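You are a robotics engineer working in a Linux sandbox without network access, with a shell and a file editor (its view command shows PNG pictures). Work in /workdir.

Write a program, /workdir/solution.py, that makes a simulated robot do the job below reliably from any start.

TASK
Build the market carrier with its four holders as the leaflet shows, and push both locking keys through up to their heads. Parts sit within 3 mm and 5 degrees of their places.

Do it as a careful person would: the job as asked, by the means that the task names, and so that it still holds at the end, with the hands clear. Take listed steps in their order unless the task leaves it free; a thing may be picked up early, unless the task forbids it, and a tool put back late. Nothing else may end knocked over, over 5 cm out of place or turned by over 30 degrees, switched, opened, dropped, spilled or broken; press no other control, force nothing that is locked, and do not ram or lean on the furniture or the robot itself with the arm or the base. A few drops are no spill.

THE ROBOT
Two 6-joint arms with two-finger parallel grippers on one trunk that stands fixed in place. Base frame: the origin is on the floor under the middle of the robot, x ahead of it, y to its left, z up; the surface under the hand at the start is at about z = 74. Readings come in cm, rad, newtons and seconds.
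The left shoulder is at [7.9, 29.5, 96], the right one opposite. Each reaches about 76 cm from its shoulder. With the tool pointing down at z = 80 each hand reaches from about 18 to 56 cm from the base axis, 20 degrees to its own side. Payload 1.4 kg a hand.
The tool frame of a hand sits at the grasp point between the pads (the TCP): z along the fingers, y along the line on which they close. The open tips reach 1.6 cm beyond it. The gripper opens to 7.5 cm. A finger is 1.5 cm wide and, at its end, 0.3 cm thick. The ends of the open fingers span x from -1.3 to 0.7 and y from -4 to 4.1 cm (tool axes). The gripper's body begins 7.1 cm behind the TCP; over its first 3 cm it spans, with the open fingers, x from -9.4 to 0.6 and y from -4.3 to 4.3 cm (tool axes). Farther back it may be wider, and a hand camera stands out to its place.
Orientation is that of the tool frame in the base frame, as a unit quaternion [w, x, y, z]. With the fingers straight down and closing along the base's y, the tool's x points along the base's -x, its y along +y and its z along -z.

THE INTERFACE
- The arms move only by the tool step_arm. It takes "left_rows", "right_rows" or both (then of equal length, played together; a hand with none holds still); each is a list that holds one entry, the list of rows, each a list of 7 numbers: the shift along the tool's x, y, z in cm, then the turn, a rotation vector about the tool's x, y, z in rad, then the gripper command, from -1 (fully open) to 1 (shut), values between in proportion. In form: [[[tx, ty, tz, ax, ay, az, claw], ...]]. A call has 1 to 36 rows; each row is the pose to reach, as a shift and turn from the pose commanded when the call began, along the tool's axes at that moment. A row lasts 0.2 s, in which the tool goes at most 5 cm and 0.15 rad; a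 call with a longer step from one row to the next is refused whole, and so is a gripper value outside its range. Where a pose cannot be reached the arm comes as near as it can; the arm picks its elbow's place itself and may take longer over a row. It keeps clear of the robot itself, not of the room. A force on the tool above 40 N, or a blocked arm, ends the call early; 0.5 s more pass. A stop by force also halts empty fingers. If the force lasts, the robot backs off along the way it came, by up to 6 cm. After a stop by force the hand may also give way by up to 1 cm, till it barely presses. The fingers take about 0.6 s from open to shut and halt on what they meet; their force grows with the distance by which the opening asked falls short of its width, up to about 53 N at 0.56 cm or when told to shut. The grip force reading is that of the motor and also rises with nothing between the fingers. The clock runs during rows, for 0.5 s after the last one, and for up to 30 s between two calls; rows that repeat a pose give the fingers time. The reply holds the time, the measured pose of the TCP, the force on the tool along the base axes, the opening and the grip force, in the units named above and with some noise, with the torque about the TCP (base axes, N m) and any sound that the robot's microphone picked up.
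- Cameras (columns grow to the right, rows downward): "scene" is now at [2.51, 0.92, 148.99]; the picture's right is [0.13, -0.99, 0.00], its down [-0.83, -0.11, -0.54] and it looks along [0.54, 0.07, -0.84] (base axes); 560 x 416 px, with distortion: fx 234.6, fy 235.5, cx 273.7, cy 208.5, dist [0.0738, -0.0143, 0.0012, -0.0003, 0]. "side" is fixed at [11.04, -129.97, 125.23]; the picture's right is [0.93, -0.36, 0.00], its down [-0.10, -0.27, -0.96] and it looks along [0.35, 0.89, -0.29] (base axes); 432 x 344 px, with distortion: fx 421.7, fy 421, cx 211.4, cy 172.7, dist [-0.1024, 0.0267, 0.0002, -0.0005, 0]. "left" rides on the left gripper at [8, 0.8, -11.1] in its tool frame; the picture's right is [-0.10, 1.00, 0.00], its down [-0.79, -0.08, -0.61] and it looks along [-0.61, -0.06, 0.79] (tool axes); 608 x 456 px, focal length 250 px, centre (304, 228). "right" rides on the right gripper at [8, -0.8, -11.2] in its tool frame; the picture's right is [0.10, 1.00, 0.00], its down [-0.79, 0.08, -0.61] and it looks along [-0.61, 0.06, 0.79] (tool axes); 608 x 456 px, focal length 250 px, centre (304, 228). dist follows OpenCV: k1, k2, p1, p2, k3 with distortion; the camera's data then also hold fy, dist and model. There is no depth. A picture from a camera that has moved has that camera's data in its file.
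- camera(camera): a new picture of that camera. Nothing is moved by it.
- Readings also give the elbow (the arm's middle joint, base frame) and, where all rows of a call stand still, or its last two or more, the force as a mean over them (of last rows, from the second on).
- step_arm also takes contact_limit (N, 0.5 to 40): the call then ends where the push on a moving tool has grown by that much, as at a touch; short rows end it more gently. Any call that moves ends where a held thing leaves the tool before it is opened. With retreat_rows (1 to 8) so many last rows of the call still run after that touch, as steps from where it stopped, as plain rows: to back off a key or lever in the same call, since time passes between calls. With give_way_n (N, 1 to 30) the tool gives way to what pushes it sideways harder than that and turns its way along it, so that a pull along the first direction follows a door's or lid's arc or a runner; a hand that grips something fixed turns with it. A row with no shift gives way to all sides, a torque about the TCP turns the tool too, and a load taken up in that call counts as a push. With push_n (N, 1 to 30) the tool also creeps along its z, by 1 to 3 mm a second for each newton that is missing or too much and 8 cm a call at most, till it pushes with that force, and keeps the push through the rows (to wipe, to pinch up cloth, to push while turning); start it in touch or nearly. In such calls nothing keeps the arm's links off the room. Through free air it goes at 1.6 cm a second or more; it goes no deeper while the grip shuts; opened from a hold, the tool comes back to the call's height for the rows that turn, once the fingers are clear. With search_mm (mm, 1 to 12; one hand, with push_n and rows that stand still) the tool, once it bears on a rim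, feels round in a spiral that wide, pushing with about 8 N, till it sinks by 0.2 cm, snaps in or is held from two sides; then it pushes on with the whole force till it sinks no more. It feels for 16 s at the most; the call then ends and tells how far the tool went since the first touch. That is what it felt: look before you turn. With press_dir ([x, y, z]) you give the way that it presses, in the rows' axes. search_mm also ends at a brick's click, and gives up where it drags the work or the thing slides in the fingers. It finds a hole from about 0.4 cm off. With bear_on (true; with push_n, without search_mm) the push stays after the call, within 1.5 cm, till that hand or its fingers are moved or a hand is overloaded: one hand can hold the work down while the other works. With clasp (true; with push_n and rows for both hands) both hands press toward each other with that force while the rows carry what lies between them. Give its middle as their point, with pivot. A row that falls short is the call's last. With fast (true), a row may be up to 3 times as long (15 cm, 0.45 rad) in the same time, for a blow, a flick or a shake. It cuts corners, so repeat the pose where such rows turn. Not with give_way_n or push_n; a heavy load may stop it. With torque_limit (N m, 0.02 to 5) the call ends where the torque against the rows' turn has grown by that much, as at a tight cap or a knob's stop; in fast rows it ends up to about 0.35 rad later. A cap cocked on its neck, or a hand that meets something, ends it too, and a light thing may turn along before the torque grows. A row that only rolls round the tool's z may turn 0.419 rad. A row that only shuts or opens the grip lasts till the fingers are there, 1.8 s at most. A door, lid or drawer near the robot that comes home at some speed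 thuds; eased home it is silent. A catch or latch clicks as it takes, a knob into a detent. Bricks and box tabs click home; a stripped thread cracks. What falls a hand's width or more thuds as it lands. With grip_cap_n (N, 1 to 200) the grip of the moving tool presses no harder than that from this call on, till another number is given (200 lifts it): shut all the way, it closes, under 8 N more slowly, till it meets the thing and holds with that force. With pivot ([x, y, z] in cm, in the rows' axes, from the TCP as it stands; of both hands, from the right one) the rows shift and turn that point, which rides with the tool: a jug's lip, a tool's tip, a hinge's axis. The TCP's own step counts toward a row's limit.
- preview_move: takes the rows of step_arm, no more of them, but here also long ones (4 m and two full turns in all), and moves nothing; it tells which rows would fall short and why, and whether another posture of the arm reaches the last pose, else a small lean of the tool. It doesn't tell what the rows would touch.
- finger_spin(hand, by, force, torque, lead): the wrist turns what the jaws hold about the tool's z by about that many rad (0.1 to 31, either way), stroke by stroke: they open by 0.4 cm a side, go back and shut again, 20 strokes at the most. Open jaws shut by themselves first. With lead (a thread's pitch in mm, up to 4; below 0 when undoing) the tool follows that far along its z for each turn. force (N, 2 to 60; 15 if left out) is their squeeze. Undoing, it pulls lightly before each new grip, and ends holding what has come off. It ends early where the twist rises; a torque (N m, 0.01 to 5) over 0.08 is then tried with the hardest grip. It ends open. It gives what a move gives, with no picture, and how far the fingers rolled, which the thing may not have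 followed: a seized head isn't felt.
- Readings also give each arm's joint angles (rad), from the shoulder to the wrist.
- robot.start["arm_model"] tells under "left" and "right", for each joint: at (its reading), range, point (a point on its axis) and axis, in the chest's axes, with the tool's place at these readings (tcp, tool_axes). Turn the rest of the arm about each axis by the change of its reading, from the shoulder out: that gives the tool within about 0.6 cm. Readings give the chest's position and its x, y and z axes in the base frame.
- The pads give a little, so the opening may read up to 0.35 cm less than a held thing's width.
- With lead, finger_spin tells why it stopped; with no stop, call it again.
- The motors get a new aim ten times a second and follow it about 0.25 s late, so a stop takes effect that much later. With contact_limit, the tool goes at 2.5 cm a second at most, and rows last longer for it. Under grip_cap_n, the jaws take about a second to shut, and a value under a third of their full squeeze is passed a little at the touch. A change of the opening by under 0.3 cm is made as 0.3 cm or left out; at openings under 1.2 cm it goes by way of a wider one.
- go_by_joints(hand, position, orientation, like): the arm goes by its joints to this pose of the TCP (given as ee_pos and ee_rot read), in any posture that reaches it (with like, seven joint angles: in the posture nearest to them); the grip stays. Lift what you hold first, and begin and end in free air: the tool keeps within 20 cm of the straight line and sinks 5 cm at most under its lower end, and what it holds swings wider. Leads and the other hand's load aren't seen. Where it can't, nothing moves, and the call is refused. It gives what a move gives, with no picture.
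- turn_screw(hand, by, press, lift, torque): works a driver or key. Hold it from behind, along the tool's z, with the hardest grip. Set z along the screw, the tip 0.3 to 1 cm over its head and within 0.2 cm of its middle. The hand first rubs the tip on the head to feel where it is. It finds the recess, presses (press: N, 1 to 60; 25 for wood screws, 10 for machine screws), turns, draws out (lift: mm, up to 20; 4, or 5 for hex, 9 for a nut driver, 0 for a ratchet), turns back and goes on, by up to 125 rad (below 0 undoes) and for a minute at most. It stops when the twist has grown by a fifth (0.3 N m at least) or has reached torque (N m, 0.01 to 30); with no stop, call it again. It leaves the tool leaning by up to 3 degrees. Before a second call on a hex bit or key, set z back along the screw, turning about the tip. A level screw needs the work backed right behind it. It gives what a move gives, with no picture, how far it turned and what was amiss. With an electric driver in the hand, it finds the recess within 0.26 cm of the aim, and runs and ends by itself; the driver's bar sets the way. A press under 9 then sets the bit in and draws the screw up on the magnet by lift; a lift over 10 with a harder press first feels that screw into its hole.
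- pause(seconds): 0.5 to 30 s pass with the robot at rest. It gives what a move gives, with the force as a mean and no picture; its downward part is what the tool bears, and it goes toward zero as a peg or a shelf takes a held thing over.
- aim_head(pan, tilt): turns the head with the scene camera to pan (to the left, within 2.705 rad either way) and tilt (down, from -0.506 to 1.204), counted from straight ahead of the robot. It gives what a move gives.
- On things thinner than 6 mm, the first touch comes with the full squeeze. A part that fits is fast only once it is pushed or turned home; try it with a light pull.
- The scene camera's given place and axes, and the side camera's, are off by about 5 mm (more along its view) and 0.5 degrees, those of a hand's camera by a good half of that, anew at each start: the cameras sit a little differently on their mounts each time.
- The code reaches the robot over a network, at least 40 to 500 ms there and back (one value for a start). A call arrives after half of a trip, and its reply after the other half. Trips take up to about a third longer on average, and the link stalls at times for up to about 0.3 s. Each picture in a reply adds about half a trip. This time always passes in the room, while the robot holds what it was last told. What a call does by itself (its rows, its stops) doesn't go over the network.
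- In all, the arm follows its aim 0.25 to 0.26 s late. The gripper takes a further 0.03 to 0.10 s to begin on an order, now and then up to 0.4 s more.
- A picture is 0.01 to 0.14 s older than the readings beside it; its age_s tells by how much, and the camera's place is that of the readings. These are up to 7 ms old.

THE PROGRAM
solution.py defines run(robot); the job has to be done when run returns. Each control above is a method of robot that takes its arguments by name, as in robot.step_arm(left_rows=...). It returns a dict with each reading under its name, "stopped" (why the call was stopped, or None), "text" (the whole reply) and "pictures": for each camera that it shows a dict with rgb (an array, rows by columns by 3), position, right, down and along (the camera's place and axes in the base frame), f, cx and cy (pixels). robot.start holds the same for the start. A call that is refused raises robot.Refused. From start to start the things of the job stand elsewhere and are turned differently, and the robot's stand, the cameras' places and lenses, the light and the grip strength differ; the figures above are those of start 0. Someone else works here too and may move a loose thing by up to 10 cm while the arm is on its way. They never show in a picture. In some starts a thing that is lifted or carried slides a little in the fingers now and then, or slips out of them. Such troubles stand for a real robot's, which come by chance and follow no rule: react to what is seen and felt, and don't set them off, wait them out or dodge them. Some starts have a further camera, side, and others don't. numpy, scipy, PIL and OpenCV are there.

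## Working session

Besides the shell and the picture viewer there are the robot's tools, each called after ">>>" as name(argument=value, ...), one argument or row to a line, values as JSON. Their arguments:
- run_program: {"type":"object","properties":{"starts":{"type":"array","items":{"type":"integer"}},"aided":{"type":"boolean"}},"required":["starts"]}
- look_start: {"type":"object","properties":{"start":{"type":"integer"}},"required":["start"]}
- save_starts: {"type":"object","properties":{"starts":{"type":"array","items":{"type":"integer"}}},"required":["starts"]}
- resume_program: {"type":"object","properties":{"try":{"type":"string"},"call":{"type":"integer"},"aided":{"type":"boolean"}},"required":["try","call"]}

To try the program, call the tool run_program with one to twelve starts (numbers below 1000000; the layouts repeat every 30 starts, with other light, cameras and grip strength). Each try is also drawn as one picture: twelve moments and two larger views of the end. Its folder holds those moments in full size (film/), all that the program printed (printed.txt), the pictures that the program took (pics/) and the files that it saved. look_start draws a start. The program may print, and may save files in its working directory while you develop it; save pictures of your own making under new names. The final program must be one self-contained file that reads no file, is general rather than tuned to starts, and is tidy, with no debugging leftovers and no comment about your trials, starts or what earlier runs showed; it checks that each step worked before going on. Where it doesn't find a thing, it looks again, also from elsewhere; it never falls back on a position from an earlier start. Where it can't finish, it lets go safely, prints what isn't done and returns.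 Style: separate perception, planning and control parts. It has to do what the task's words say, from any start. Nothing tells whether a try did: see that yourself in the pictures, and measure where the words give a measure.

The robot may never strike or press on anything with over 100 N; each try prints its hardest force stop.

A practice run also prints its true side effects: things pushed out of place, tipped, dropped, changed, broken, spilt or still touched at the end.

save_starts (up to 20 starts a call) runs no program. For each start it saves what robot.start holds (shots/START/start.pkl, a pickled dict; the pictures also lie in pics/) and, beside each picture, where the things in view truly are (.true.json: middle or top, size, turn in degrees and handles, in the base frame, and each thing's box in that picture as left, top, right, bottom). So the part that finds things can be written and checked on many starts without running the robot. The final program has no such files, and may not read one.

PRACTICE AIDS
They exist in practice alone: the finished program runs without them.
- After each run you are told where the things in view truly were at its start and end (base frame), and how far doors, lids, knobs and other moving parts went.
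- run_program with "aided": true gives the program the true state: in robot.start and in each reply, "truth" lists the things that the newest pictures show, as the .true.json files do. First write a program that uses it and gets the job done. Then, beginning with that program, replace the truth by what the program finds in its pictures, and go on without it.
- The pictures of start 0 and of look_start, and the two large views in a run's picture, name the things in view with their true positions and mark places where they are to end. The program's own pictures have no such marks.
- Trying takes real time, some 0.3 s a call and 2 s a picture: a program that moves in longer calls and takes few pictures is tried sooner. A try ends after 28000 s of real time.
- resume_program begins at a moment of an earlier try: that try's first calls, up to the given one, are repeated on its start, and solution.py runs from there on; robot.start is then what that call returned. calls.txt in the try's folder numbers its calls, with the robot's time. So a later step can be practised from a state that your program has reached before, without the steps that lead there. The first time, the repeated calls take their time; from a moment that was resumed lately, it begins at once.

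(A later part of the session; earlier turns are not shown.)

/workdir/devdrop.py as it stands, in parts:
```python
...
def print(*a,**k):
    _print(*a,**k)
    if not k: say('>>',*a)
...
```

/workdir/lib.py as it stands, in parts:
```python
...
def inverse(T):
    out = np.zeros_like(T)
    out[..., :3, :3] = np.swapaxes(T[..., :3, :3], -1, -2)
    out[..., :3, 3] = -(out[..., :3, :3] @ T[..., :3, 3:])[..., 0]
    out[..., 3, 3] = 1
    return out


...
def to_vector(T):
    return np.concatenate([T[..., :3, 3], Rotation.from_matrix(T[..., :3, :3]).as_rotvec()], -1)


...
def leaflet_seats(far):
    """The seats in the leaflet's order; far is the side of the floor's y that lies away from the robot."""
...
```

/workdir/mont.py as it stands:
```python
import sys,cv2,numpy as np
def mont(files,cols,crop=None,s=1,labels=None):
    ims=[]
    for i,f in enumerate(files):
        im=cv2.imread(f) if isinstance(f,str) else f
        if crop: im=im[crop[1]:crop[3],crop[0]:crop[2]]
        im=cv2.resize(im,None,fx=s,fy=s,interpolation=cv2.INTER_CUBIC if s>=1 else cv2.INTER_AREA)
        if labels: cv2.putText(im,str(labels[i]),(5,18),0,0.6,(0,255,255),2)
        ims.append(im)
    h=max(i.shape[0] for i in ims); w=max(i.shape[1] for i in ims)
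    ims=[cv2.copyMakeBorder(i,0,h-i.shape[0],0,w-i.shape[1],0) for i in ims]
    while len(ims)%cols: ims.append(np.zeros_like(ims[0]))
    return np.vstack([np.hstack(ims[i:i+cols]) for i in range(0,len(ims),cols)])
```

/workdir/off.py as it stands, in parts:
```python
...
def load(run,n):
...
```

```bash
cd /workdir && cat src/e1_grasps.py src/e1b_seats.py; sed -n 1,120p src/c1_kit.py
```

```text
# ======================================================================================
# Planning: ways to hold the parts
# ======================================================================================

X_AXIS, Y_AXIS = np.eye(3)[:2]


def rolled(point, direction):
    """Tool poses all round a pinch with this point between the pads and this closing direction."""
    y = unit(direction)
    x = unit(np.cross(y, X_AXIS if abs(y[2]) > 0.9 else UP))
    return pose(np.c_[x, y, np.cross(x, y)], point) @ turn(1, np.arange(24) * np.pi / 12) @ shift(*-PAD_MIDDLE)


def finger_gaps(shape, tools, gap):
    """For each tool pose, how far the fingers and how far the palm stay from the shape."""
    spheres = hand_spheres(gap)[::2]
    gaps = shape.distance(apply(tools, spheres[:, :3]).reshape(-1, 3)).reshape(len(tools), -1) - spheres[:, 3]
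    return gaps[:, :-len(PALM) // 2].min(1), gaps[:, -len(PALM) // 2:].min(1)


def pinched(shape, pinches):
    """Yields (tool, width, cost) for pinches given as (point between the pads, closing direction, width, cost)."""
    for (point, direction, width, cost), way in itertools.product(pinches, (-1, 1)):
        tools = rolled(point, way * direction)
        fingers, palm = finger_gaps(shape, tools, width + 0.3)
        yield from ((tool, width, cost) for tool in tools[(fingers > 0.05) & (palm > 0.8)])


@functools.cache
def over_shaft(middle, width):
    """Tool poses in a key's frame that close along it, as low as its shaft can still pass under a finger."""
    shaft, out = Solid([cuboid((0, 6), both(0.4), (0, 0.8)), cuboid(both(9), both(1.7), (-1.6, 0.1))]), []
    for tool in np.vstack([rolled((middle, 0, 1.4), way * X_AXIS) for way in (-1, 1)]):
        raised = turn(2, np.zeros(30), np.outer(np.arange(30) * 0.04, UP)) @ tool
        fingers, palm = finger_gaps(shaft, raised, width)
        clear = (fingers > 0.3) & (palm > 0.8)
        if clear.any() and tool[2, 2] < -0.1:
            out.append(raised[clear.argmax()])
    return np.array(out)


def through_window():
    """Tool poses in a holder's frame with one finger in its window and the other round its corner."""
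    for (i, j), way in itertools.product(CORNERS, (-1, 1)):
        tools = rolled((i * 2.6, j * 3.2, 8.4), way * X_AXIS)
        yield from tools[(j * tools[:, 1, 2] < -0.4) & (finger_gaps(HOLDER, tools, 4.65)[0] > 0.05)]


def shallow(shape, entries):
    """Those of the grasps that would reach into the table under the fallen part, drawn up till they don't.

    On a flat part they are also drawn up as far as they still hold, since it may lie tilted.
    """
    out = {}
    for rest, twin, (tool, width, cost) in itertools.product(shape.rests[1:], shape.twins, entries):
        T, top = rest @ twin @ tool, apply(rest, shape.corners)[:, 2].max()
        heights = apply(T, FINGER[:, :3])[:, 2] - FINGER[:, 3]
        tips = heights.min()
        if abs(T[2, 1]) < 0.1 and T[2, 2] < -0.4 and top > 0.6 and FINGER[heights.argmin(), 2] > 0:
            for height in (0.2, top - 0.65)[:1 + (1 < top < 2)]:
                tool = inverse(rest @ twin) @ shift(z=height - tips) @ T
                if height > tips:
                    out.setdefault(tuple(tool.round(2).ravel()), (tool, width, cost + 1 + 3 * height - tips))
    return list(out.values())


class Grasps:
    """Tool poses in a part's frame, with the width that the fingers meet and a cost for each."""

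    def __init__(self, entries):
        self.poses, self.widths, self.costs = map(np.array, zip(*entries))


def holder_pinches():
    """On one wall at its top or bottom edge, or round the foot near one end."""
    out = []
    spots = [(along, 13.2) for along in (-1.8, -0.7, 0, 0.7, 1.8)] + [(-1.8, 13.8), (1.8, 13.8), (0, 2.6)]
    for axis, side, (along, z) in itertools.product((0, 1), (-1, 1), spots):
        point, normal = np.array([along, along, z]), np.array([0, 0, -(0.081, 0.061)[axis]])
        point[axis], normal[axis] = side * (holder_half(z)[axis] - 0.355), side
        out.append((point, normal, 0.71, 0.15 * along ** 2 + min(abs(z - 13.2), 1)))
    return out + [((x, 0, z), Y_AXIS, 2 * holder_half(z)[1], 1 + z / 3) for x in (-2.8, 2.8) for z in (3, 5, 6.5)]


@functools.cache
def grasps(shape):
    entries = list(pinched(shape, {
        FLOOR: [((i * SEAT_U, j * 8.67, 2.0), Y_AXIS, 4.26, 0) for i, j in CORNERS],
        BLOCK: [((0, 0, z), axis, width, cost + 2 * (z - 2.1)) for z in (2.1, 2.45)
                for axis, width, cost in ((Y_AXIS, 4.4, 0), (X_AXIS, 5.3, 0.1))] + [((0, 0, 1.6), UP, 3.2, 1)],
        LONG: [((k * x, 0, z), Y_AXIS, 0.75, 0.1 * x + cost) for k in (-1, 1) for x in (1.6, 3, 5, 7, 9)
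               for z, cost in ((3.7, 0), (1.2, 0.5))] + [((x, 0, 2.4), UP, 4.8, 1) for x in (-7, -3, 3, 7)],
        CROSS: [((x, 0, z), Y_AXIS, 0.74, 0.1 * abs(x) + cost) for x in (-6.5, -4.5, -2.6, 2.6, 4.5, 6.5)
                for z, cost in ((3.0, 0), (1.0, 0.5))] + [((x, 0, 2.0), UP, 4.0, 1) for x in (-7, -3, 3, 7)],
        HOLDER: holder_pinches(),
        UPRIGHT: [((0, y, z), axis, width, 0.05 * abs(z - 13) + cost) for z in (6, 9, 12, 15, 17.8)
                  for y, axis, width, cost in ((0, Y_AXIS, 4.6, 0), (0, X_AXIS, 1.4, 0), (-1.2, X_AXIS, 1.4, 0.1),
                                               (1.2, X_AXIS, 1.4, 0.1))]
                 + [((0, 0, 20.6), Y_AXIS, 2.0, 0.6), ((0, 0, 20.0), X_AXIS, 1.4, 0.6)],
        BAR: [((x, 0, z), Y_AXIS, 3.4, 0.12 * abs(x) + z - 1.1) for x in np.arange(-8, 9, 2) for z in (1.1, 1.35)]
             + [((x, 0, 0.8), UP, 1.6, 1) for x in (-8, -5, 5, 8)],
        KEY: [((x, 0, z), Y_AXIS, 1.6, z - 1.1) for x in (-1.0, -1.4) for z in (1.1, 1.4)]
             + [((-1.0, 0, 0.9), UP, 1.8, 1), ((1.6, 0, 0.4), Y_AXIS, 0.8, 1.5), ((1.6, 0, 0.4), UP, 0.8, 1.5),
                ((0.45, 0, 0.9), X_AXIS, 4.8, 1.5)],
        CARD: [((x, 0, z), Y_AXIS, 0.2, 0.2 * abs(x) + 0.2 * (z - 2.8)) for x in (-1.8, 0, 1.8) for z in (2.8, 3.9)],
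    }[shape]))
    if shape is KEY:
        entries += [(tool, 1.95, 0.3) for tool in over_shaft(-0.975, 1.95)]
    if shape is HOLDER:
        entries += [(tool, 3.15, 3) for tool in through_window()]
    return Grasps(entries + shallow(shape, entries))
# ======================================================================================
# Planning: the leaflet's steps, and each part's way into its seat
# ======================================================================================

HOME_SLACK = 0.22
SQUEEZE_WIDTH = 3.35


@dataclasses.dataclass
class Stop:
    """A pose on a part's way into its seat, the force with which it bears there, and its point that does.

    Where a slack is given, the part is looked at and may be no farther short of the pose than that.
    """

    pose: np.ndarray
    force: tuple = (0, 0, 0)
    point: tuple = (0, 0, 0)
    slack: float = 0.0


def sampled(stops, step=0.2):
    """Poses, forces and points a row apart along the stops."""
    poses, forces, points = [], [], []
    for a, b in zip(stops, stops[1:]):
        distance, angle = separation(a.pose, b.pose)
        count = int(max(distance / step, 15 * angle / step, np.linalg.norm(np.subtract(b.force, a.force)) / 1.2)) + 1
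        poses += list(blend(a.pose, b.pose, np.arange(1, count + 1) / count))
        forces += list(np.linspace(a.force, b.force, count + 1)[1:])
        points += list(np.linspace(a.point, b.point, count + 1)[1:])
    return np.array(poses), np.array(forces), np.array(points)


class Seat:
    """A part's place in the floor's frame. Its ways in are given in the frame of that place.

    The part engages over the depth. From the approach it goes to the first stop of a way, where it is
    lined up by sight, and then along the way to its last pose. A turn counts there like a shift at the lever's end.
    A seat on other parts, its bearers, sways with them. Thing is the part in it, and short how far from home.
    """

    HOVER, inward, last = 0.4, -UP, EYE

    def __init__(self, shape, place, depth, approach, lever=3.0, bearers=()):
        self.shape, self.place, self.depth, self.lever, self.bearers = shape, place, depth, lever, bearers
        self.approach = shift(*approach)
        self.mouth = shift(*-self.inward * (depth + self.HOVER))
        self.thing, self.short = None, 0.0

    def ways(self):
        return [[Stop(self.mouth), Stop(EYE), Stop(EYE, 4 * self.inward, slack=HOME_SLACK)]]


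class Tenons(Seat):
    """The bar's seat. It goes down only once both tenons have entered."""

    def ways(self):
        return [[Stop(self.mouth), Stop(shift(z=self.depth - 1.1), self.inward, slack=0.6), Stop(EYE),
                 Stop(EYE, 4 * self.inward, slack=0.45)]]


class Keyhole(Seat):
    """A key's seat. The uprights yield to a push, so this way only starts the key in its hole."""

    inward, last = X_AXIS, shift(-1.2, 0, 0.03)

    def ways(self):
        tip = (self.depth, 0, 0.4)
        return [[Stop(shift(z=0.12) @ self.mouth, point=tip), Stop(shift(-2.3, 0, 0.08), point=tip),
                 Stop(self.last, (2, 0, -0.5), tip, slack=1.48)]]


class Socket(Seat):
    """A close fit with sharp edges, for a peg of these half sizes.

    The peg dips one corner into the hole, slides till that corner meets the walls, and is set upright.
    Where the walls yield, it slides on by their give.
    """

    def __init__(self, shape, place, depth, approach, half, tilts, insets, pushes, corners=CORNERS, give=(0.1, 0.1), **others):
        super().__init__(shape, place, depth, approach, **others)
        self.half, self.tilts, self.insets = np.array(half), np.radians(tilts), np.array(insets)
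        self.pushes, self.corners, self.give = np.array(pushes), np.array(corners), np.array(give)

    def way(self, signs):
        corner = np.r_[self.half * signs, 0]
        low = self.depth - ((2 * self.half - self.insets) * np.sin(self.tilts)).min() - 0.15

        def stop(share, aside, height, push, down, slack=0.0):
            about_y, about_x = share * self.tilts * signs
            lean = shift(*corner + (*aside * signs, height)) @ turn(1, about_y) @ turn(0, -about_x) @ shift(*-corner)
            return Stop(lean, (*push * self.pushes * signs, -down), share * corner, slack)

        return [stop(1, -self.insets, self.depth + self.HOVER, 0, 0), stop(1, -self.insets, low, 0, 0),
                stop(1, -self.insets, low, 0, 2), stop(1, self.give, low - 0.1, 1, 2),
                stop(0.5, self.give, low / 2 - 0.1, 1, 2), stop(0, self.give, 0, 0.7, 3), stop(0, 0, 0, 0, 5, HOME_SLACK)]

    def ways(self):
        return [self.way(signs) for signs in self.corners]


BAR_LEVEL = 19.58
BAR_TOP = BAR_LEVEL + 1.6
CARRIER_BULK = [span(-10.5, 10.5, -9.1, 9.1, 0, 17.6), span(-14.3, 14.3, -2.3, 2.3, 0, 23.3), *FLOOR.boxes]

# Spreads by which the parts of the handle may have swayed after a touch.
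SWAY = {UPRIGHT: np.array([0.01, 0.01, 0.01, 0.006, 0.027, 0.004]), BAR: np.array([0.55, 0.12, 0.03, 0.006, 0.003, 0.006]),
        KEY: np.array([0.55, 0.12, 0.03, 0.006, 0.006, 0.01]), CARD: np.array([0.55, 0.12, 0.03, 0.01, 0.003, 0.006])}


def leaflet_seats(far):
    """The seats in the leaflet's order; far is the side of the floor's y that lies away from the robot."""
    quarters = [(i, j * far) for j in (1, -1) for i in (-1, 1)]
    ends = [EYE, HALF_TURN]
    blocks = [Socket(BLOCK, shift(i * SEAT_U, j * SEAT_V, 0.8), 1.0, (0, 0, 3), (1.5, 1.5), (6, 6), (0.4, 0.4), (2, 2))
              for i, j in quarters]
    dividers = [Socket(LONG, shift(0, k * far * GROOVE_V, 1.0), 0.8, (0, 0, 4.5), (10.6, 0.375), (3.5, 12), (0.4, 0.33),
                       (3, 1.5), lever=8) for k in (1, 0, -1)]
    cross = Seat(CROSS, turn(2, np.pi / 2, (0, 0, FLOOR_TOP)), 4.0, (0, 0, 6), lever=8)
    holders = [Seat(HOLDER, shift(i * SEAT_U, j * SEAT_V, FLOOR_TOP), 2.2, (i * 0.7, j * 0.7, 6)) for i, j in quarters]
    uprights = [Socket(UPRIGHT, end @ shift(MORTISE_U, 0, 0.58), 1.22, (1.8, 0, 3), (0.7, 1.5), (8, 5), (0.4, 0.4), (2, 2),
                       [(1, -1), (1, 1)]) for end in ends]
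    bar = Tenons(BAR, shift(z=BAR_LEVEL), 3.7, (0, 0, 6), lever=10, bearers=uprights)
    keys = [Keyhole(KEY, end @ shift(MORTISE_U - 0.7, 0, BAR_TOP + 0.03), 2.85, (-4.5, 0, 2), bearers=[upright])
            for end, upright in zip(ends, uprights)]
    card = Socket(CARD, ends[int(far < 0)] @ shift(z=BAR_TOP - 1), 1.0, (0, 0, 3), (3.0, 0.1), (10, 20),
                  (0.35, 0.17), (1.2, 1.2), give=(1.0, 0.8), bearers=[bar])
    return [*blocks, *dividers, cross, *holders, *uprights, bar, *keys, card]
def span(x0, x1, y0, y1, z0, z1):
    """A box as (pose, half sizes) from its bounds."""
    low, high = np.array([x0, y0, z0], float), np.array([x1, y1, z1], float)
    return pose(pos=(low + high) / 2), (high - low) / 2


def box_around(corners):
    return span(*np.c_[corners.min(0), corners.max(0)].ravel())


def box_solid(boxes):
    return Solid([apply(T, cuboid(*map(both, half))) for T, half in boxes])


def spread_out(points, count):
    """Indices of so many of the points, each as far as can be from those before it."""
    distances = np.linalg.norm(points - points.mean(0), axis=1)
    chosen = [distances.argmin()]
    distances = np.full(len(points), np.inf)
    for _ in range(min(count, len(points)) - 1):
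        distances = np.minimum(distances, np.linalg.norm(points - points[chosen[-1]], axis=1))
        chosen.append(distances.argmax())
    return np.array(chosen)


def wobble(extent):
    """Spreads of a motion about a body's own axes that moves its ends, this far out, by about 1."""
    return np.r_[1, 1, 1, 1.2 / np.sqrt(extent @ extent - extent ** 2)]


TABLE_TOP = 74.0
HALF_TURN = turn(2, np.pi)
ON_SIDE, ON_HEAD, ON_END = turn(0, np.pi / 2), turn(0, np.pi), turn(1, -np.pi / 2)


class Shape(Solid):
    """A kind of part: its edges to see it by, and its bulk to keep clear of.

    A part stands on z = 0 of its own frame. Falls are the other ways in which it can lie.
    """

    def __init__(self, pieces, falls=(), boxes=None, twins=(EYE, HALF_TURN)):
        super().__init__(pieces)
        self.twins = twins
        self.boxes = boxes or [box_around(self.corners)]
        self.edges, self.directions = self.creases(min(0.45, self.radius / 14))
        picks = np.random.default_rng(0).uniform(self.low, self.high, (3000, 3))
        depths = self.distance(picks)
        self.weight = 0.006 * np.prod(self.high - self.low) * (depths < 0).mean()
        inner = picks[depths < 0.5 * depths.min()]
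        self.inner = inner[spread_out(inner, 30)]
        outline = self.edges[spread_out(self.edges, int(8 * self.radius) + 20)]
        self.spheres = np.c_[outline, np.full(len(outline), 0.15)]
        self.wobble = wobble(self.high - self.middle)
        self.rests = [self.laid(T) for T in (EYE, *falls)]
        self.stable = [T for T in self.rests if self.steadiness(T) > 0.13]

    def laid(self, T):
        """The pose T, lifted so that the part touches z = 0."""
        return shift(z=-apply(T, self.corners)[:, 2].min()) @ T

    def steadiness(self, T):
        """The half width of the foot on which the part stands in the pose T, over the height of its middle."""
        corners = apply(T, self.corners)
        return np.ptp(corners[corners[:, 2] < 0.05, :2], axis=0).min() / 2 / apply(T, self.middle)[2]

    def at_rest(self, T):
        """The pose nearest to T in which the part rests on the table."""
        rest = max((r @ twin for r in self.rests for twin in self.twins), key=lambda r: r[2, :3] @ T[2, :3])
        out = turn(2, heading(T @ inverse(rest)), (0, 0, TABLE_TOP)) @ rest
        out[:2, 3] += (apply(T, self.middle) - apply(out, self.middle))[:2]
        return out

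    def is_resting(self, T):
        return np.linalg.norm(apply(T, self.corners) - apply(self.at_rest(T), self.corners), axis=1).max() < 0.4


class Pierced(Shape):
    """A holder's shape, with the windows that a finger can go into; they play no part in seeing it."""

    WINDOWS = Solid([np.vstack([cuboid(both(half), both(9), [z]) for half, z in ((0.2, 6.1), (1.1, 7.6), (1.35, 8.6), (1.0, 9.6), (0.3, 10.3))])])

    def distance(self, points):
        return np.maximum(super().distance(points), -self.WINDOWS.distance(points))


CORNERS = list(itertools.product((-1, 1), (-1, 1)))
FLOOR_TOP, SEAT_U, SEAT_V, MORTISE_U, GROOVE_V = 1.8, 5.6, 5.0, 11.8, 9.4
RACK_SLOT_STEP, RACK_CARD = 4.2, (-14.8, 6.3, 1.4)


def floor_pieces():
    grooves = [(both(10.675), both(0.425, k * GROOVE_V), (1.0, 3)) for k in (-1, 0, 1)]
    sockets = [(both(1.535, i * SEAT_U), both(1.535, j * SEAT_V), (0.75, 3)) for i, j in CORNERS]
    mortises = [(both(0.735, i * MORTISE_U), both(1.53), (0.5, 3)) for i in (-1, 1)]
    return carved((both(13.7), both(10.8), (0, FLOOR_TOP)), grooves + sockets + mortises)


def rack_pieces():
    slots = [(both(10.78), both(0.475, k * RACK_SLOT_STEP), (1.0, 3)) for k in range(4)]
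    mortises = [(both(1.58, x), both(0.78, -5.6), (1.2, 3)) for x in (-4.0, 6.1)]
    card = (both(0.16, RACK_CARD[0]), both(3.15, RACK_CARD[1]), (RACK_CARD[2], 3))
    return carved(((-16.5, 12.1), (-7.8, 14.6), (0, 2.4)), slots + mortises + [card])


def holder_half(z):
    """Outer half length and half width of a holder at this height."""
    return np.array([3.53 + 0.081 * z, 3.09 + 0.061 * z])


def holder_pieces():
    """Four tapering walls, each with a notch in its top and bottom edge."""
    wall, top, pieces = 0.71, 15.8, []
    for axis, inset, notches in [(1, 0.0, [(1.7, 1.2, 2.95, 0.0), (2.66, 14.5, 4.19, top)]),
                                 (0, wall, [(0.9, 1.5, 2.2, 0.0), (1.65, 14.7, 2.98, top)])]:
        def end(z):
            return holder_half(z)[1 - axis] - inset, z

        outlines = [[(k * end(z)[0], z) for k in (-1, 1) for _, z, _, _ in notches]]
        outlines += [[(k * s, z) for s, z in [(s0, z0), end(z0), end(z1), (s1, z1)]]
```

```bash
cd /workdir && ls runs/032_start30/ | grep -v '^o[0-9]' | tr '\n' ' '; cat > q9.py <<'E'
from off import *
def fmt(T):
    v=to_vector(T); return '[%.1f %.1f %.1f|%.1f %.1f %.1f]'%(*v[:3]*10,*np.degrees(v[3:]))
for run in sys.argv[1:]:
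    last=None
    for f in sorted(glob.glob('runs/%s/s0*.pkl'%run)):
        d=pickle.load(open(f,'rb')); T=d['things']; far=np.sign(T[0][1][0,1]); seats=leaflet_seats(far)
        out=' '.join(fmt(inverse(s.place)@T[t][1]) if T[t][0]==0 and T[t][1] is not None else '?' for s,(t,_) in list(zip(seats,d['seats']))[4:8] if t is not None)
        if out and out!=last: print(run,f[-8:-4],out)
        last=out
E
python3 q9.py 032_start30 032_start33 032_start36 | cut -c1-200
```

```text
calls.txt film film.png log.pkl pics printed.txt s0041.pkl s0077.pkl s0109.pkl s0139.pkl s0166.pkl s0184.pkl s0220.pkl s0256.pkl s0291.pkl s0333.pkl s0370.pkl s0391.pkl s0431.pkl s0463.pkl s0503.pkl s0541.pkl s0600.pkl s0603.pkl s0636.pkl s0675.pkl s0676.pkl s0677.pkl s0678.pkl s0679.pkl s0680.pkl s0681.pkl s0682.pkl solution.py trace.txt 032_start30 0503 [-0.2 -0.4 -0.0|-0.2 -0.0 0.0]
032_start30 0541 [-0.3 -0.5 -0.0|-0.2 0.0 0.0]
032_start30 0600 [0.7 -1.5 0.1|-9.1 0.1 0.0] [-0.2 0.0 -0.1|-0.3 -0.0 -0.1]
032_start30 0603 [-0.2 0.0 -0.1|-0.3 -0.0 -0.1]
032_start30 0636 [-0.2 -0.2 0.0|-0.3 -0.2 0.2] [-0.3 0.2 -0.2|-0.1 0.0 -0.0]
032_start30 0675 [-0.3 -0.4 0.9|8.5 -0.1 0.0] [-0.2 0.9 0.5|-2.9 -0.0 -0.1]
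032_start30 0676 [-0.1 0.9 0.5|-2.9 -0.0 -0.1]
032_start30 0680 [-0.1 0.9 0.4|-2.9 -0.0 -0.1]
032_start30 0681 [-0.1 0.9 0.4|-2.9 -0.1 -0.1]
032_start33 0586 [-0.1 0.5 -0.0|0.5 -0.2 0.0]
032_start33 0625 [-0.4 0.2 -0.1|0.5 -0.1 -0.1]
032_start33 0689 [-0.5 -0.0 -0.0|0.2 -0.0 -0.1] [-0.3 0.5 0.1|-0.5 0.1 -0.1]
032_start33 0728 [-0.5 -0.1 -0.0|0.2 -0.0 -0.1] [-0.4 0.3 0.0|-0.5 0.2 -0.1]
032_start33 0782 [-0.5 -0.3 -0.2|-0.0 0.0 -0.1] [0.9 3.9 -1.1|6.3 -0.1 0.2] [-0.3 0.2 0.0|0.6 -0.1 -0.2]
032_start33 0785 [-0.5 -0.3 -0.2|-0.0 0.0 -0.1] [-0.2 0.2 0.0|0.6 -0.1 -0.2]
032_start33 0803 [-0.5 -0.3 -0.1|-0.1 0.0 -0.1] [-0.2 0.2 -0.1|0.6 -0.2 -0.1]
032_start33 0831 [0.4 -2.2 0.9|-11.6 -0.1 -0.0] [-0.2 0.1 -0.1|0.2 -0.1 -0.1]
032_start33 0832 [-0.2 0.1 -0.1|0.2 -0.1 -0.1]
032_start36 0456 [-0.1 0.1 0.0|0.3 -0.2 -0.0]
032_start36 0496 [-0.3 -0.9 0.8|8.4 -0.1 0.1]
```

```bash
cd /workdir && sed -n '/REACH #728/,$p' runs/032_start33/trace.txt | cut -c1-150 | sed -E 's/ +/ /g' | head -90
```

```text
REACH #728 t1487 long divider [ 56.3 -21.2 78.2] right c4.74 w4.8 [-7. 0.8 2.4] z [ 0.2 0.1 -1. ]
 o310s 37/43 fl 90/117 #729
 o311r 73/78 fl 75/94 #731
 o312s 38/43 fl 89/116 #732
 o313r 76/83 fl 83/105 #734
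 o314s 33/37 fl 91/116 #735
 at [-0.6 0.7 1.2|-0.2 -0.1 0.1]
 o315r 66/74 fl 89/112 #742
 held [1.9 0.0 -0.1|0.2 0.1 0.5] gap 4.69
 PASS [44.9 -9.1 99.1] w0.8 c7.2 [1.6 0. 3.7]
 o316r 60/69 fl - #744
 o317s 41/49 fl 91/117 #745
 o318r 61/69 fl - #747
 o319s 48/55 fl 86/114 #748
 o320r 61/69 fl - #750
 o321l 55/75 fl - #751
 o322r 53/58 fl - #753
 o323l 68/101 fl 11/12 #754
 o324l 60/78 fl 13/14 #760
 o325r 64/75 fl - #761
 held [-1.2 -0.2 1.2|0.8 -0.3 -0.7] gap 0.66
 INSERT [0. 9.4 1. ] z [-0. -0.5 -0.9]
 o326l 55/79 fl 134/190 #764 [-23.3 -38.0 68.9|-6.3 2.6 25.7] 
 o327s 20/24 fl 64/77 #765 [-23.4 -38.1 68.9|-6.3 2.6 25.7] 
 o328l 57/79 fl 74/82 #767 [1.9 2.3 43.5|-0.0 -0.3 -0.1] 
 o329s 19/29 fl 68/82 #768 [2.1 2.3 43.3|-0.0 -0.5 -0.1] 
 o330l 58/79 fl 73/80 #770 [3.3 4.4 41.0|0.4 -0.8 -0.3] 
 o331r 94/137 fl 154/213 #771 [3.4 4.3 41.1|0.4 -1.0 -0.4] 
 try 1
 o332l 54/80 fl 77/99 #773 [3.7 4.1 19.6|11.8 -3.1 0.4] 
 o333r 95/130 fl 133/185 #774 [4.0 4.0 19.8|11.8 -3.3 0.4] 
 start #774 [4.0 4.0 19.8|11.8 -3.3 0.4] 
 o334l 65/81 fl 47/64 #776 [-0.9 0.2 0.3|-0.2 0.3 -0.0] 
 o335r 67/77 fl 109/156 #777 [-0.8 0.2 0.1|-0.2 0.1 -0.0] 
 worked True #777 [-0.8 0.2 0.1|-0.2 0.1 -0.0] F[ 4. -2. 3.]
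 o336l 84/102 fl 79/110 #781 [-0.1 0.2 0.0|0.5 -0.1 -0.2] 
 o337r 89/102 fl 118/164 #782 [-0.3 0.2 0.0|0.6 -0.1 -0.2] 
 DONE long divider tries 1 short 0.00 [37.3, 0.7, 77.4] -91.0 0 [75.0, 79.8]
>> Mishap: a long divider stands askew
RECOVER #782
 o338s 26/28 fl 74/91 #785
REACH #785 t1585 long divider [46.4 -0.6 78.9] left c0.76 w0.8 [-1.6 0. 3.7] z [-0.1 -0.7 -0.7]
 o339s 22/28 fl 74/92 #786
 o340l MISS fl 100/113 !div #788
 o341s 23/28 fl 73/92 #789
 o342l 41/59 fl 67/75 #791
 o343s 17/22 fl 74/93 #792
 at [0.7 0.2 0.5|0.1 -0.1 -0.0]
>> Mishap: the long divider jams in the carrier floor
RECOVER #801
 o344s - fl 74/92 #803
REACH #803 t1616 long divider [45.9 2.2 79.3] right c0.97 w0.8 [1.6 0. 3.7] z [-0.1 0.5 -0.9]
 o345s MISS fl 68/87 !div #804
 o346r MISS fl 71/103 !div #806
 o347s 19/34 fl 73/89 #807
 o348r MISS fl 62/110 !blo !div #809
 o349s 14/25 fl 62/75 #810
FIND #810 long divider [44.7 0.7 75. ]
 o350s - fl 71/87 #811
 o351l - fl 209/307 !blo !blo #814
 o352l - fl 205/293 #816
 o353l - fl 242/381 !blo !blo #818
 o354l - fl 218/325 !blo !blo #820
 CONFIRM? long divider [47.4 0.5 77.4] up [-0.02 -0.81 -0.59]
 o355l 87/113 fl 212/267 #822
 o356l 97/132 fl 116/152 #824
 o357l 94/104 fl 191/246 #826
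 AIM #828 left [53. 1. 94.]
 o358l 108/146 fl 178/211 !blo #829
 CONFIRMED True [47.7, 0.9, 77.4] -90.0 129 [75.4, 79.4]
 FOUND [49.3 0.5 79. ] up-0.6
>> Mishap: the long divider was not where it had been
RECOVER #829
 o359s 36/37 fl 81/102 #831
>> Mishap: a long divider stands askew
RECOVER #831
 o360s 36/37 fl 81/102 #832
>> Mishap: the long divider's seat is out of reach
RECOVER #832
 o361s 36/37 fl 82/102 #833
>> Mishap: the long divider's seat is out of reach
RECOVER #833
 o362s 36/37 fl 83/102 #834
>> Mishap: the long divider's seat is out of reach
RECOVER #834
 o363s 36/37 fl 80/101 #835
>> Mishap: the long divider's seat is out of reach
>> Not finished: the long divider's seat is out of reach. Still to be fitted: long divider, long divider, cross divider, holder, holder, holder, holde
>> calls 835 t 1691.1
```

```bash
cd /workdir && cat ov.py; python3 ov.py 032_start33 328 330 332 335 337 342
```

```text
import sys,cv2,glob,os
from mont import mont
d=glob.glob('runs/%s'%sys.argv[1])[0]; ns=[int(a) for a in sys.argv[2:]]
ns=[n for n in ns if os.path.exists(d+'/o%03d.jpg'%n)]
cv2.imwrite('v/a.jpg',mont([d+'/o%03d.jpg'%n for n in ns],2 if len(ns)<=4 else 3,s=.62 if len(ns)<=4 else .45,labels=ns))
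```

View /workdir/v/a.jpg

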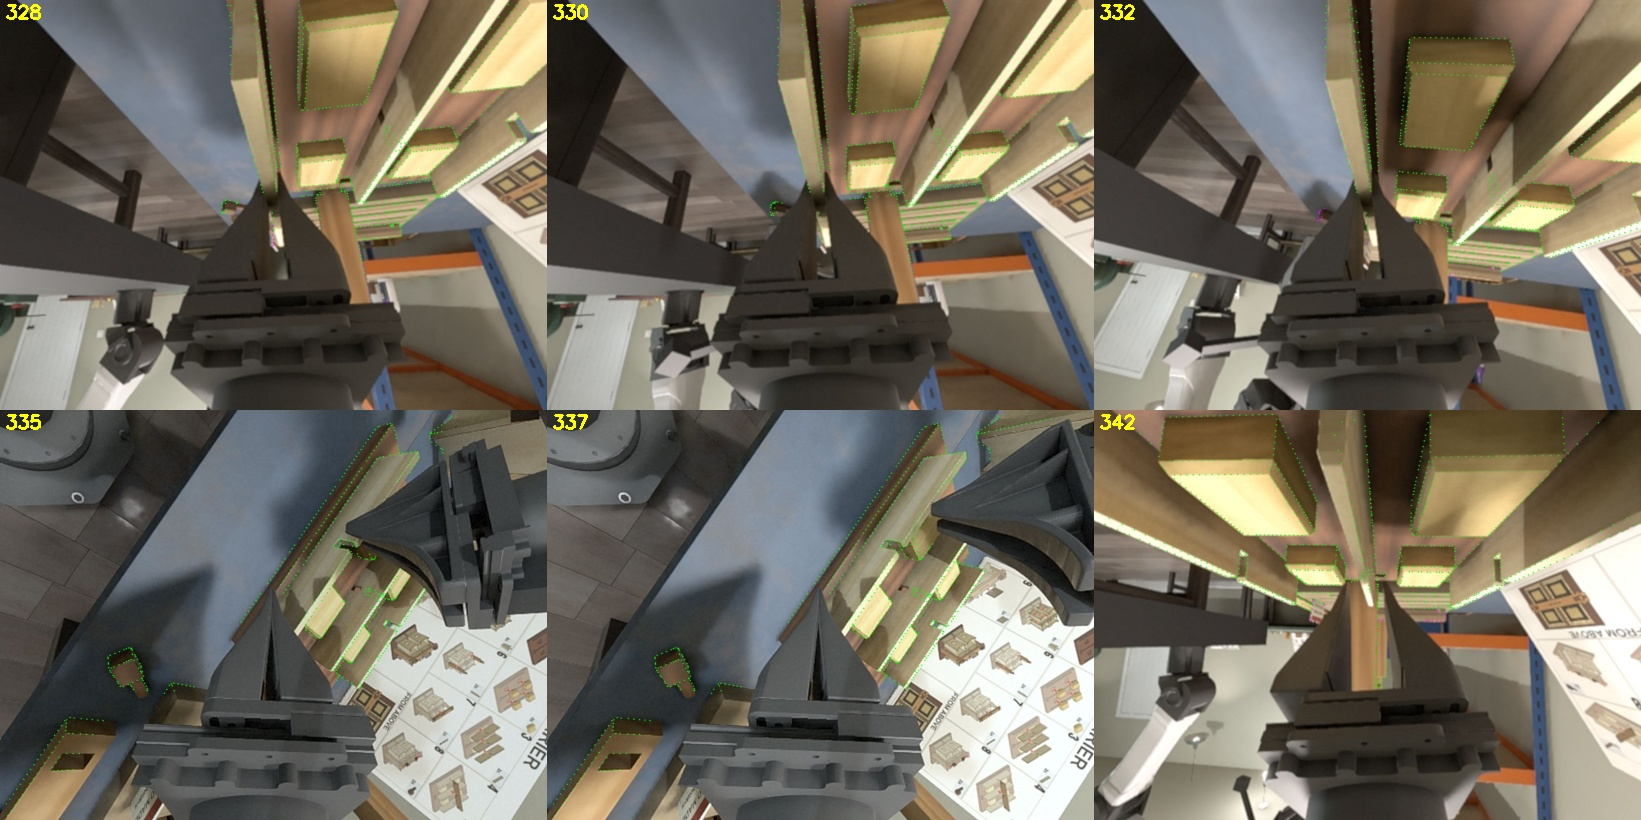

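```bash
cd /workdir && cat src/d1_scene.py | sed -n 1,230p; grep -l askew runs/*/trace.txt
```

```text
# ======================================================================================
# Perception: one estimate of arms, cameras and parts together
# ======================================================================================

def lying(slide, spin):
    """Spreads of a thing that lies flat on something and is this uncertain in place and heading."""
    return np.array([slide, slide, 0.015, 0.002, 0.002, spin])


IN_RACK = np.array([0.1, 0.08, 0.02, 0.03, 0.03, 0.006])
SLIP = np.array([0.04, 0.003, 0.04, 0.002, 0.015, 0.002])


class Thing:
    """A part. It rides on its parent: a hand, another thing, or None for the table."""

    def __init__(self, name, shape, slot):
        self.name, self.shape, self.slot = name, shape, slot
        self.parent = self.local = None
        self.seen = self.missed = 0

    @property
    def known(self):
        return self.local is not None


class Scene:
    """A Kalman filter over the errors of both arms, the head camera and every part's pose."""

    SLOTS = {"left": slice(0, 36), "right": slice(36, 72), "scene": slice(72, 78)}
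    SPREAD = np.r_[ArmModel.SPREAD, ArmModel.SPREAD, 0.5, 0.5, 0.9, [0.009] * 3, np.zeros(6 * 20)]

    def __init__(self, seats, postures):
        self.arms = {hand: ArmModel(hand, seats[hand]) for hand in SIDE}
        self.head = np.zeros(6)
        self.postures = dict(postures)
        self.things, self.furniture = [], []
        self.rng = np.random.default_rng(1)
        self.covariance = np.diag(self.SPREAD ** 2)

    # ---- where things are, and how that depends on the errors

    def tool(self, hand, postures=None):
        return self.arms[hand].tool(*(postures or self.postures)[hand][:2])

    def pads(self, hand):
        return self.tool(hand) @ shift(*PAD_MIDDLE)

    def pose(self, item, postures=None):
        """The pose of a thing, of a hand, or of the base frame (None)."""
        if item is None:
            return EYE
        if item in SIDE:
            return self.tool(item, postures)
        return self.pose(item.parent, postures) @ item.local

    def sensitivity(self, item, postures=None):
        """The motion, in the base frame, of a thing or hand for each of the errors."""
        out = np.zeros((6, len(self.covariance)))
        if item in SIDE:
            out[:, self.SLOTS[item]] = self.arms[item].sensitivity(*(postures or self.postures)[item][:2])
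        elif item is not None:
            out = self.sensitivity(item.parent, postures)
            out[:, item.slot] = adjoint(self.pose(item, postures))
        return out

    def camera(self, picture):
        if picture.camera in SIDE:
            return self.tool(picture.camera, picture.postures) @ self.arms[picture.camera].seat()
        return picture.given @ from_vector(self.head)

    def camera_sensitivity(self, picture):
        slot, in_hand = self.SLOTS[picture.camera], picture.camera in SIDE
        out = self.sensitivity(picture.camera if in_hand else None, picture.postures)
        out[:, slot][:, ArmModel.SEAT if in_hand else slice(6)] = adjoint(self.camera(picture))
        return out

    def known(self, shape=None):
        return [t for t in self.things if t.known and shape in (None, t.shape)]

    def held(self, hand):
        return next((thing for thing in self.known() if thing.parent == hand), None)

    def robot_screens(self, picture):
        """The robot's own parts that can stand before a camera."""
        out = [(TRUNK_SOLID, EYE, 0.3)]
        for hand, (q, drive, gap) in picture.postures.items():
            *limbs, tool = self.arms[hand].links(q, drive)
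            own = hand == picture.camera
            out += [(solid, T, 0.0) for solid, T in zip(LIMB_SOLIDS, limbs)]
            out += [(FINGER_SOLIDS[side], tool @ shift(y=side * gap / 2), 0.13 if own else 0.3) for side in (-1, 1)]
            out += [(PALM_SOLID, tool, 0.0)] + ([] if own else [(CAMERA_SOLID, tool, 0.0)])
        return out

    def screens(self, picture):
        """For each known thing, and for the robot and the furniture under None: what it may hide."""
        out = {thing: [(thing.shape, self.pose(thing, picture.postures), -0.01)] for thing in self.known()}
        return {None: self.robot_screens(picture) + self.furniture, **out}

    # ---- changes

    def add(self, name, shape):
        first = 78 + 6 * len(self.things)
        self.things.append(Thing(name, shape, slice(first, first + 6)))
        return self.things[-1]

    def put(self, thing, parent, T, spreads, axes=None):
        """Start afresh on a thing: it rides on the parent, at the pose T in the base frame."""
        thing.parent, thing.local = parent, inverse(self.pose(parent)) @ T
        thing.seen = thing.missed = 0
        self.covariance[thing.slot] = self.covariance[:, thing.slot] = 0
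        self.loosen(thing, spreads, axes)

    def stir(self, thing, spreads, axes=None):
        """The covariance of a motion of the thing, about its origin and the base's axes unless others are given."""
        T, rows = self.pose(thing), np.zeros((len(self.covariance), 6))
        rows[thing.slot] = adjoint(inverse(T) @ (shift(*T[:3, 3]) if axes is None else axes)) * spreads
        return rows @ rows.T

    def loosen(self, thing, spreads, axes=None):
        self.covariance += self.stir(thing, spreads, axes)

    def mishap(self, thing, hands):
        """The covariance for when the thing was shifted, or one of these hands stands off its model."""
        if thing.parent in SIDE:
            out = self.stir(thing, 10 * SLIP, self.pads(thing.parent))
        elif thing.parent is None and thing.shape.is_resting(thing.local):
            out = self.stir(thing, lying(0.4, 0.3 / thing.shape.radius))
        else:
            spreads = 0.25 * wobble(np.maximum(-thing.shape.low, thing.shape.high))
            wedged = thing.shape in (BLOCK, HOLDER) and thing.seen >= 2
            out = self.stir(thing, spreads * (not wedged), self.pose(thing))
        for hand in hands:
            out[self.drift(hand), self.drift(hand)] += (3 * ArmModel.SPREAD[ArmModel.DRIFT]) ** 2
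        return out

    def drift(self, hand):
        return np.arange(len(self.covariance))[self.SLOTS[hand]][ArmModel.DRIFT]

    def moved(self, postures):
        """The arms now stand so; their drift is forgotten as far as they have gone."""
        for hand, (q, _, _) in postures.items():
            before = self.postures[hand][0]
            kept = np.exp(-np.abs(q - before) / 0.1 - travel(q, before) / 40)
            drift = self.drift(hand)
            self.arms[hand].errors[ArmModel.DRIFT] *= kept
            self.covariance[drift] *= kept[:, None]
            self.covariance[:, drift] *= kept
            self.covariance[drift, drift] += (1 - kept ** 2) * ArmModel.SPREAD[ArmModel.DRIFT] ** 2
        self.postures = dict(postures)

    def correct(self, change):
        for hand, arm in self.arms.items():
            arm.errors += change[self.SLOTS[hand]]
        self.head += change[self.SLOTS["scene"]]
        for thing in self.known():
            thing.local = thing.local @ from_vector(change[thing.slot])

    # ---- pictures

    def sight(self, picture, thing, screens):
        others = [s for owner, group in screens.items() if owner is not thing for s in group]
        return Sight(picture, self.camera(picture), thing.shape, self.pose(thing, picture.postures), others)

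    def observe(self, picture, things=None):
        """Learn from a picture, and note in it the things that it showed and those that it should have."""
        screens = self.screens(picture)
        sights = {thing: self.sight(picture, thing, screens) for thing in things or self.known()}
        fits, misses = {}, []
        for thing in sorted(sights, key=lambda t: -len(sights[t])):
            sight = sights[thing]
            if len(sight) < 12:
                break
            unsure = [] if any(t.parent not in SIDE for t in fits) else list(SIDE.keys() & {picture.camera})
            fit = self.match(sight, thing, unsure)
            if fit and self.shifted(sight, fit) > 5:
                screens = self.screens(picture)
                sights = {t: self.sight(picture, t, screens) for t in sights}
                fit = self.match(sights[thing], thing, unsure) if len(sights[thing]) >= 12 else None
            if fit:
                fits[thing] = fit
                thing.seen, thing.missed = thing.seen + 1, 0
            elif len(sight) >= 25:
                misses.append(thing)
                bare = sight.bare(EYE)
                thing.missed += bare.sum() > 0.4 * len(bare) + 2
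        picture.pose, picture.fits, picture.misses = self.camera(picture), fits, misses

    def review(self, pictures):
        """Learn everything anew from these pictures, starting from the present estimate."""
        now = self.postures
        self.covariance = np.diag(self.SPREAD ** 2)
        for thing in self.known():
            self.loosen(thing, IN_RACK if thing.parent else lying(0.3, 0.3 / thing.shape.radius))
        for picture in pictures:
            self.moved(picture.postures)
            self.observe(picture)
        self.moved(now)

    @staticmethod
    def shifted(sight, fit):
        """How many pixels the fit moved the edges."""
        return np.linalg.norm(sight.traced(from_vector(fit.motion))[0] - sight.traced(EYE)[0], axis=1).mean()

    def match(self, sight, thing, unsure):
        """Fit one thing to a picture and, if it is there, update the estimate; a long step moves the mean only."""
        picture = sight.picture
        T = self.pose(thing, picture.postures)
        sight.relative = inverse(self.camera(picture)) @ T
        rows = adjoint(inverse(T)) @ (self.sensitivity(thing, picture.postures) - self.camera_sensitivity(picture))
        middle = adjoint(shift(*sight.points.mean(0)))
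        blur = np.linalg.norm(apply(sight.relative, sight.points.mean(0))) / picture.focal[0]
        noise = middle * np.r_[[0.01 + 0.12 * blur] * 3, [0.0008 + 0.12 * blur / thing.shape.radius] * 3]
        expected = rows @ self.covariance @ rows.T + noise @ noise.T
        fit = Fit([sight], expected, self.rng)
        if fit.share < 0.65 and len(sight) >= 25:
            mishap = self.mishap(thing, unsure)
            wider = expected + rows @ mishap @ rows.T
            other = Fit([sight], wider, self.rng)
            if other.share > max(0.55, fit.share + 0.15) and other.stands():
                fit, expected = other, wider
                self.covariance += mishap
        if fit.share < 0.42 + 2 / len(sight) or not fit.stands() or fit.surprise > 45:
            return None
        gain = self.covariance @ rows.T @ fit.prior
        self.correct(gain @ fit.motion)
        if self.shifted(sight, fit) <= 5:
            self.covariance -= gain @ (expected - np.linalg.inv(fit.prior + fit.information)) @ gain.T
            self.covariance = (self.covariance + self.covariance.T) / 2
        return fit
runs/028_start22/trace.txt
runs/028_start23/trace.txt
runs/032_start30/trace.txt
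runs/032_start31/trace.txt
runs/032_start33/trace.txt
runs/032_start36/trace.txt
```

```bash
cd /workdir && python3 ov.py 032_start33 334 336 340 342
```

```text
(no output)
```

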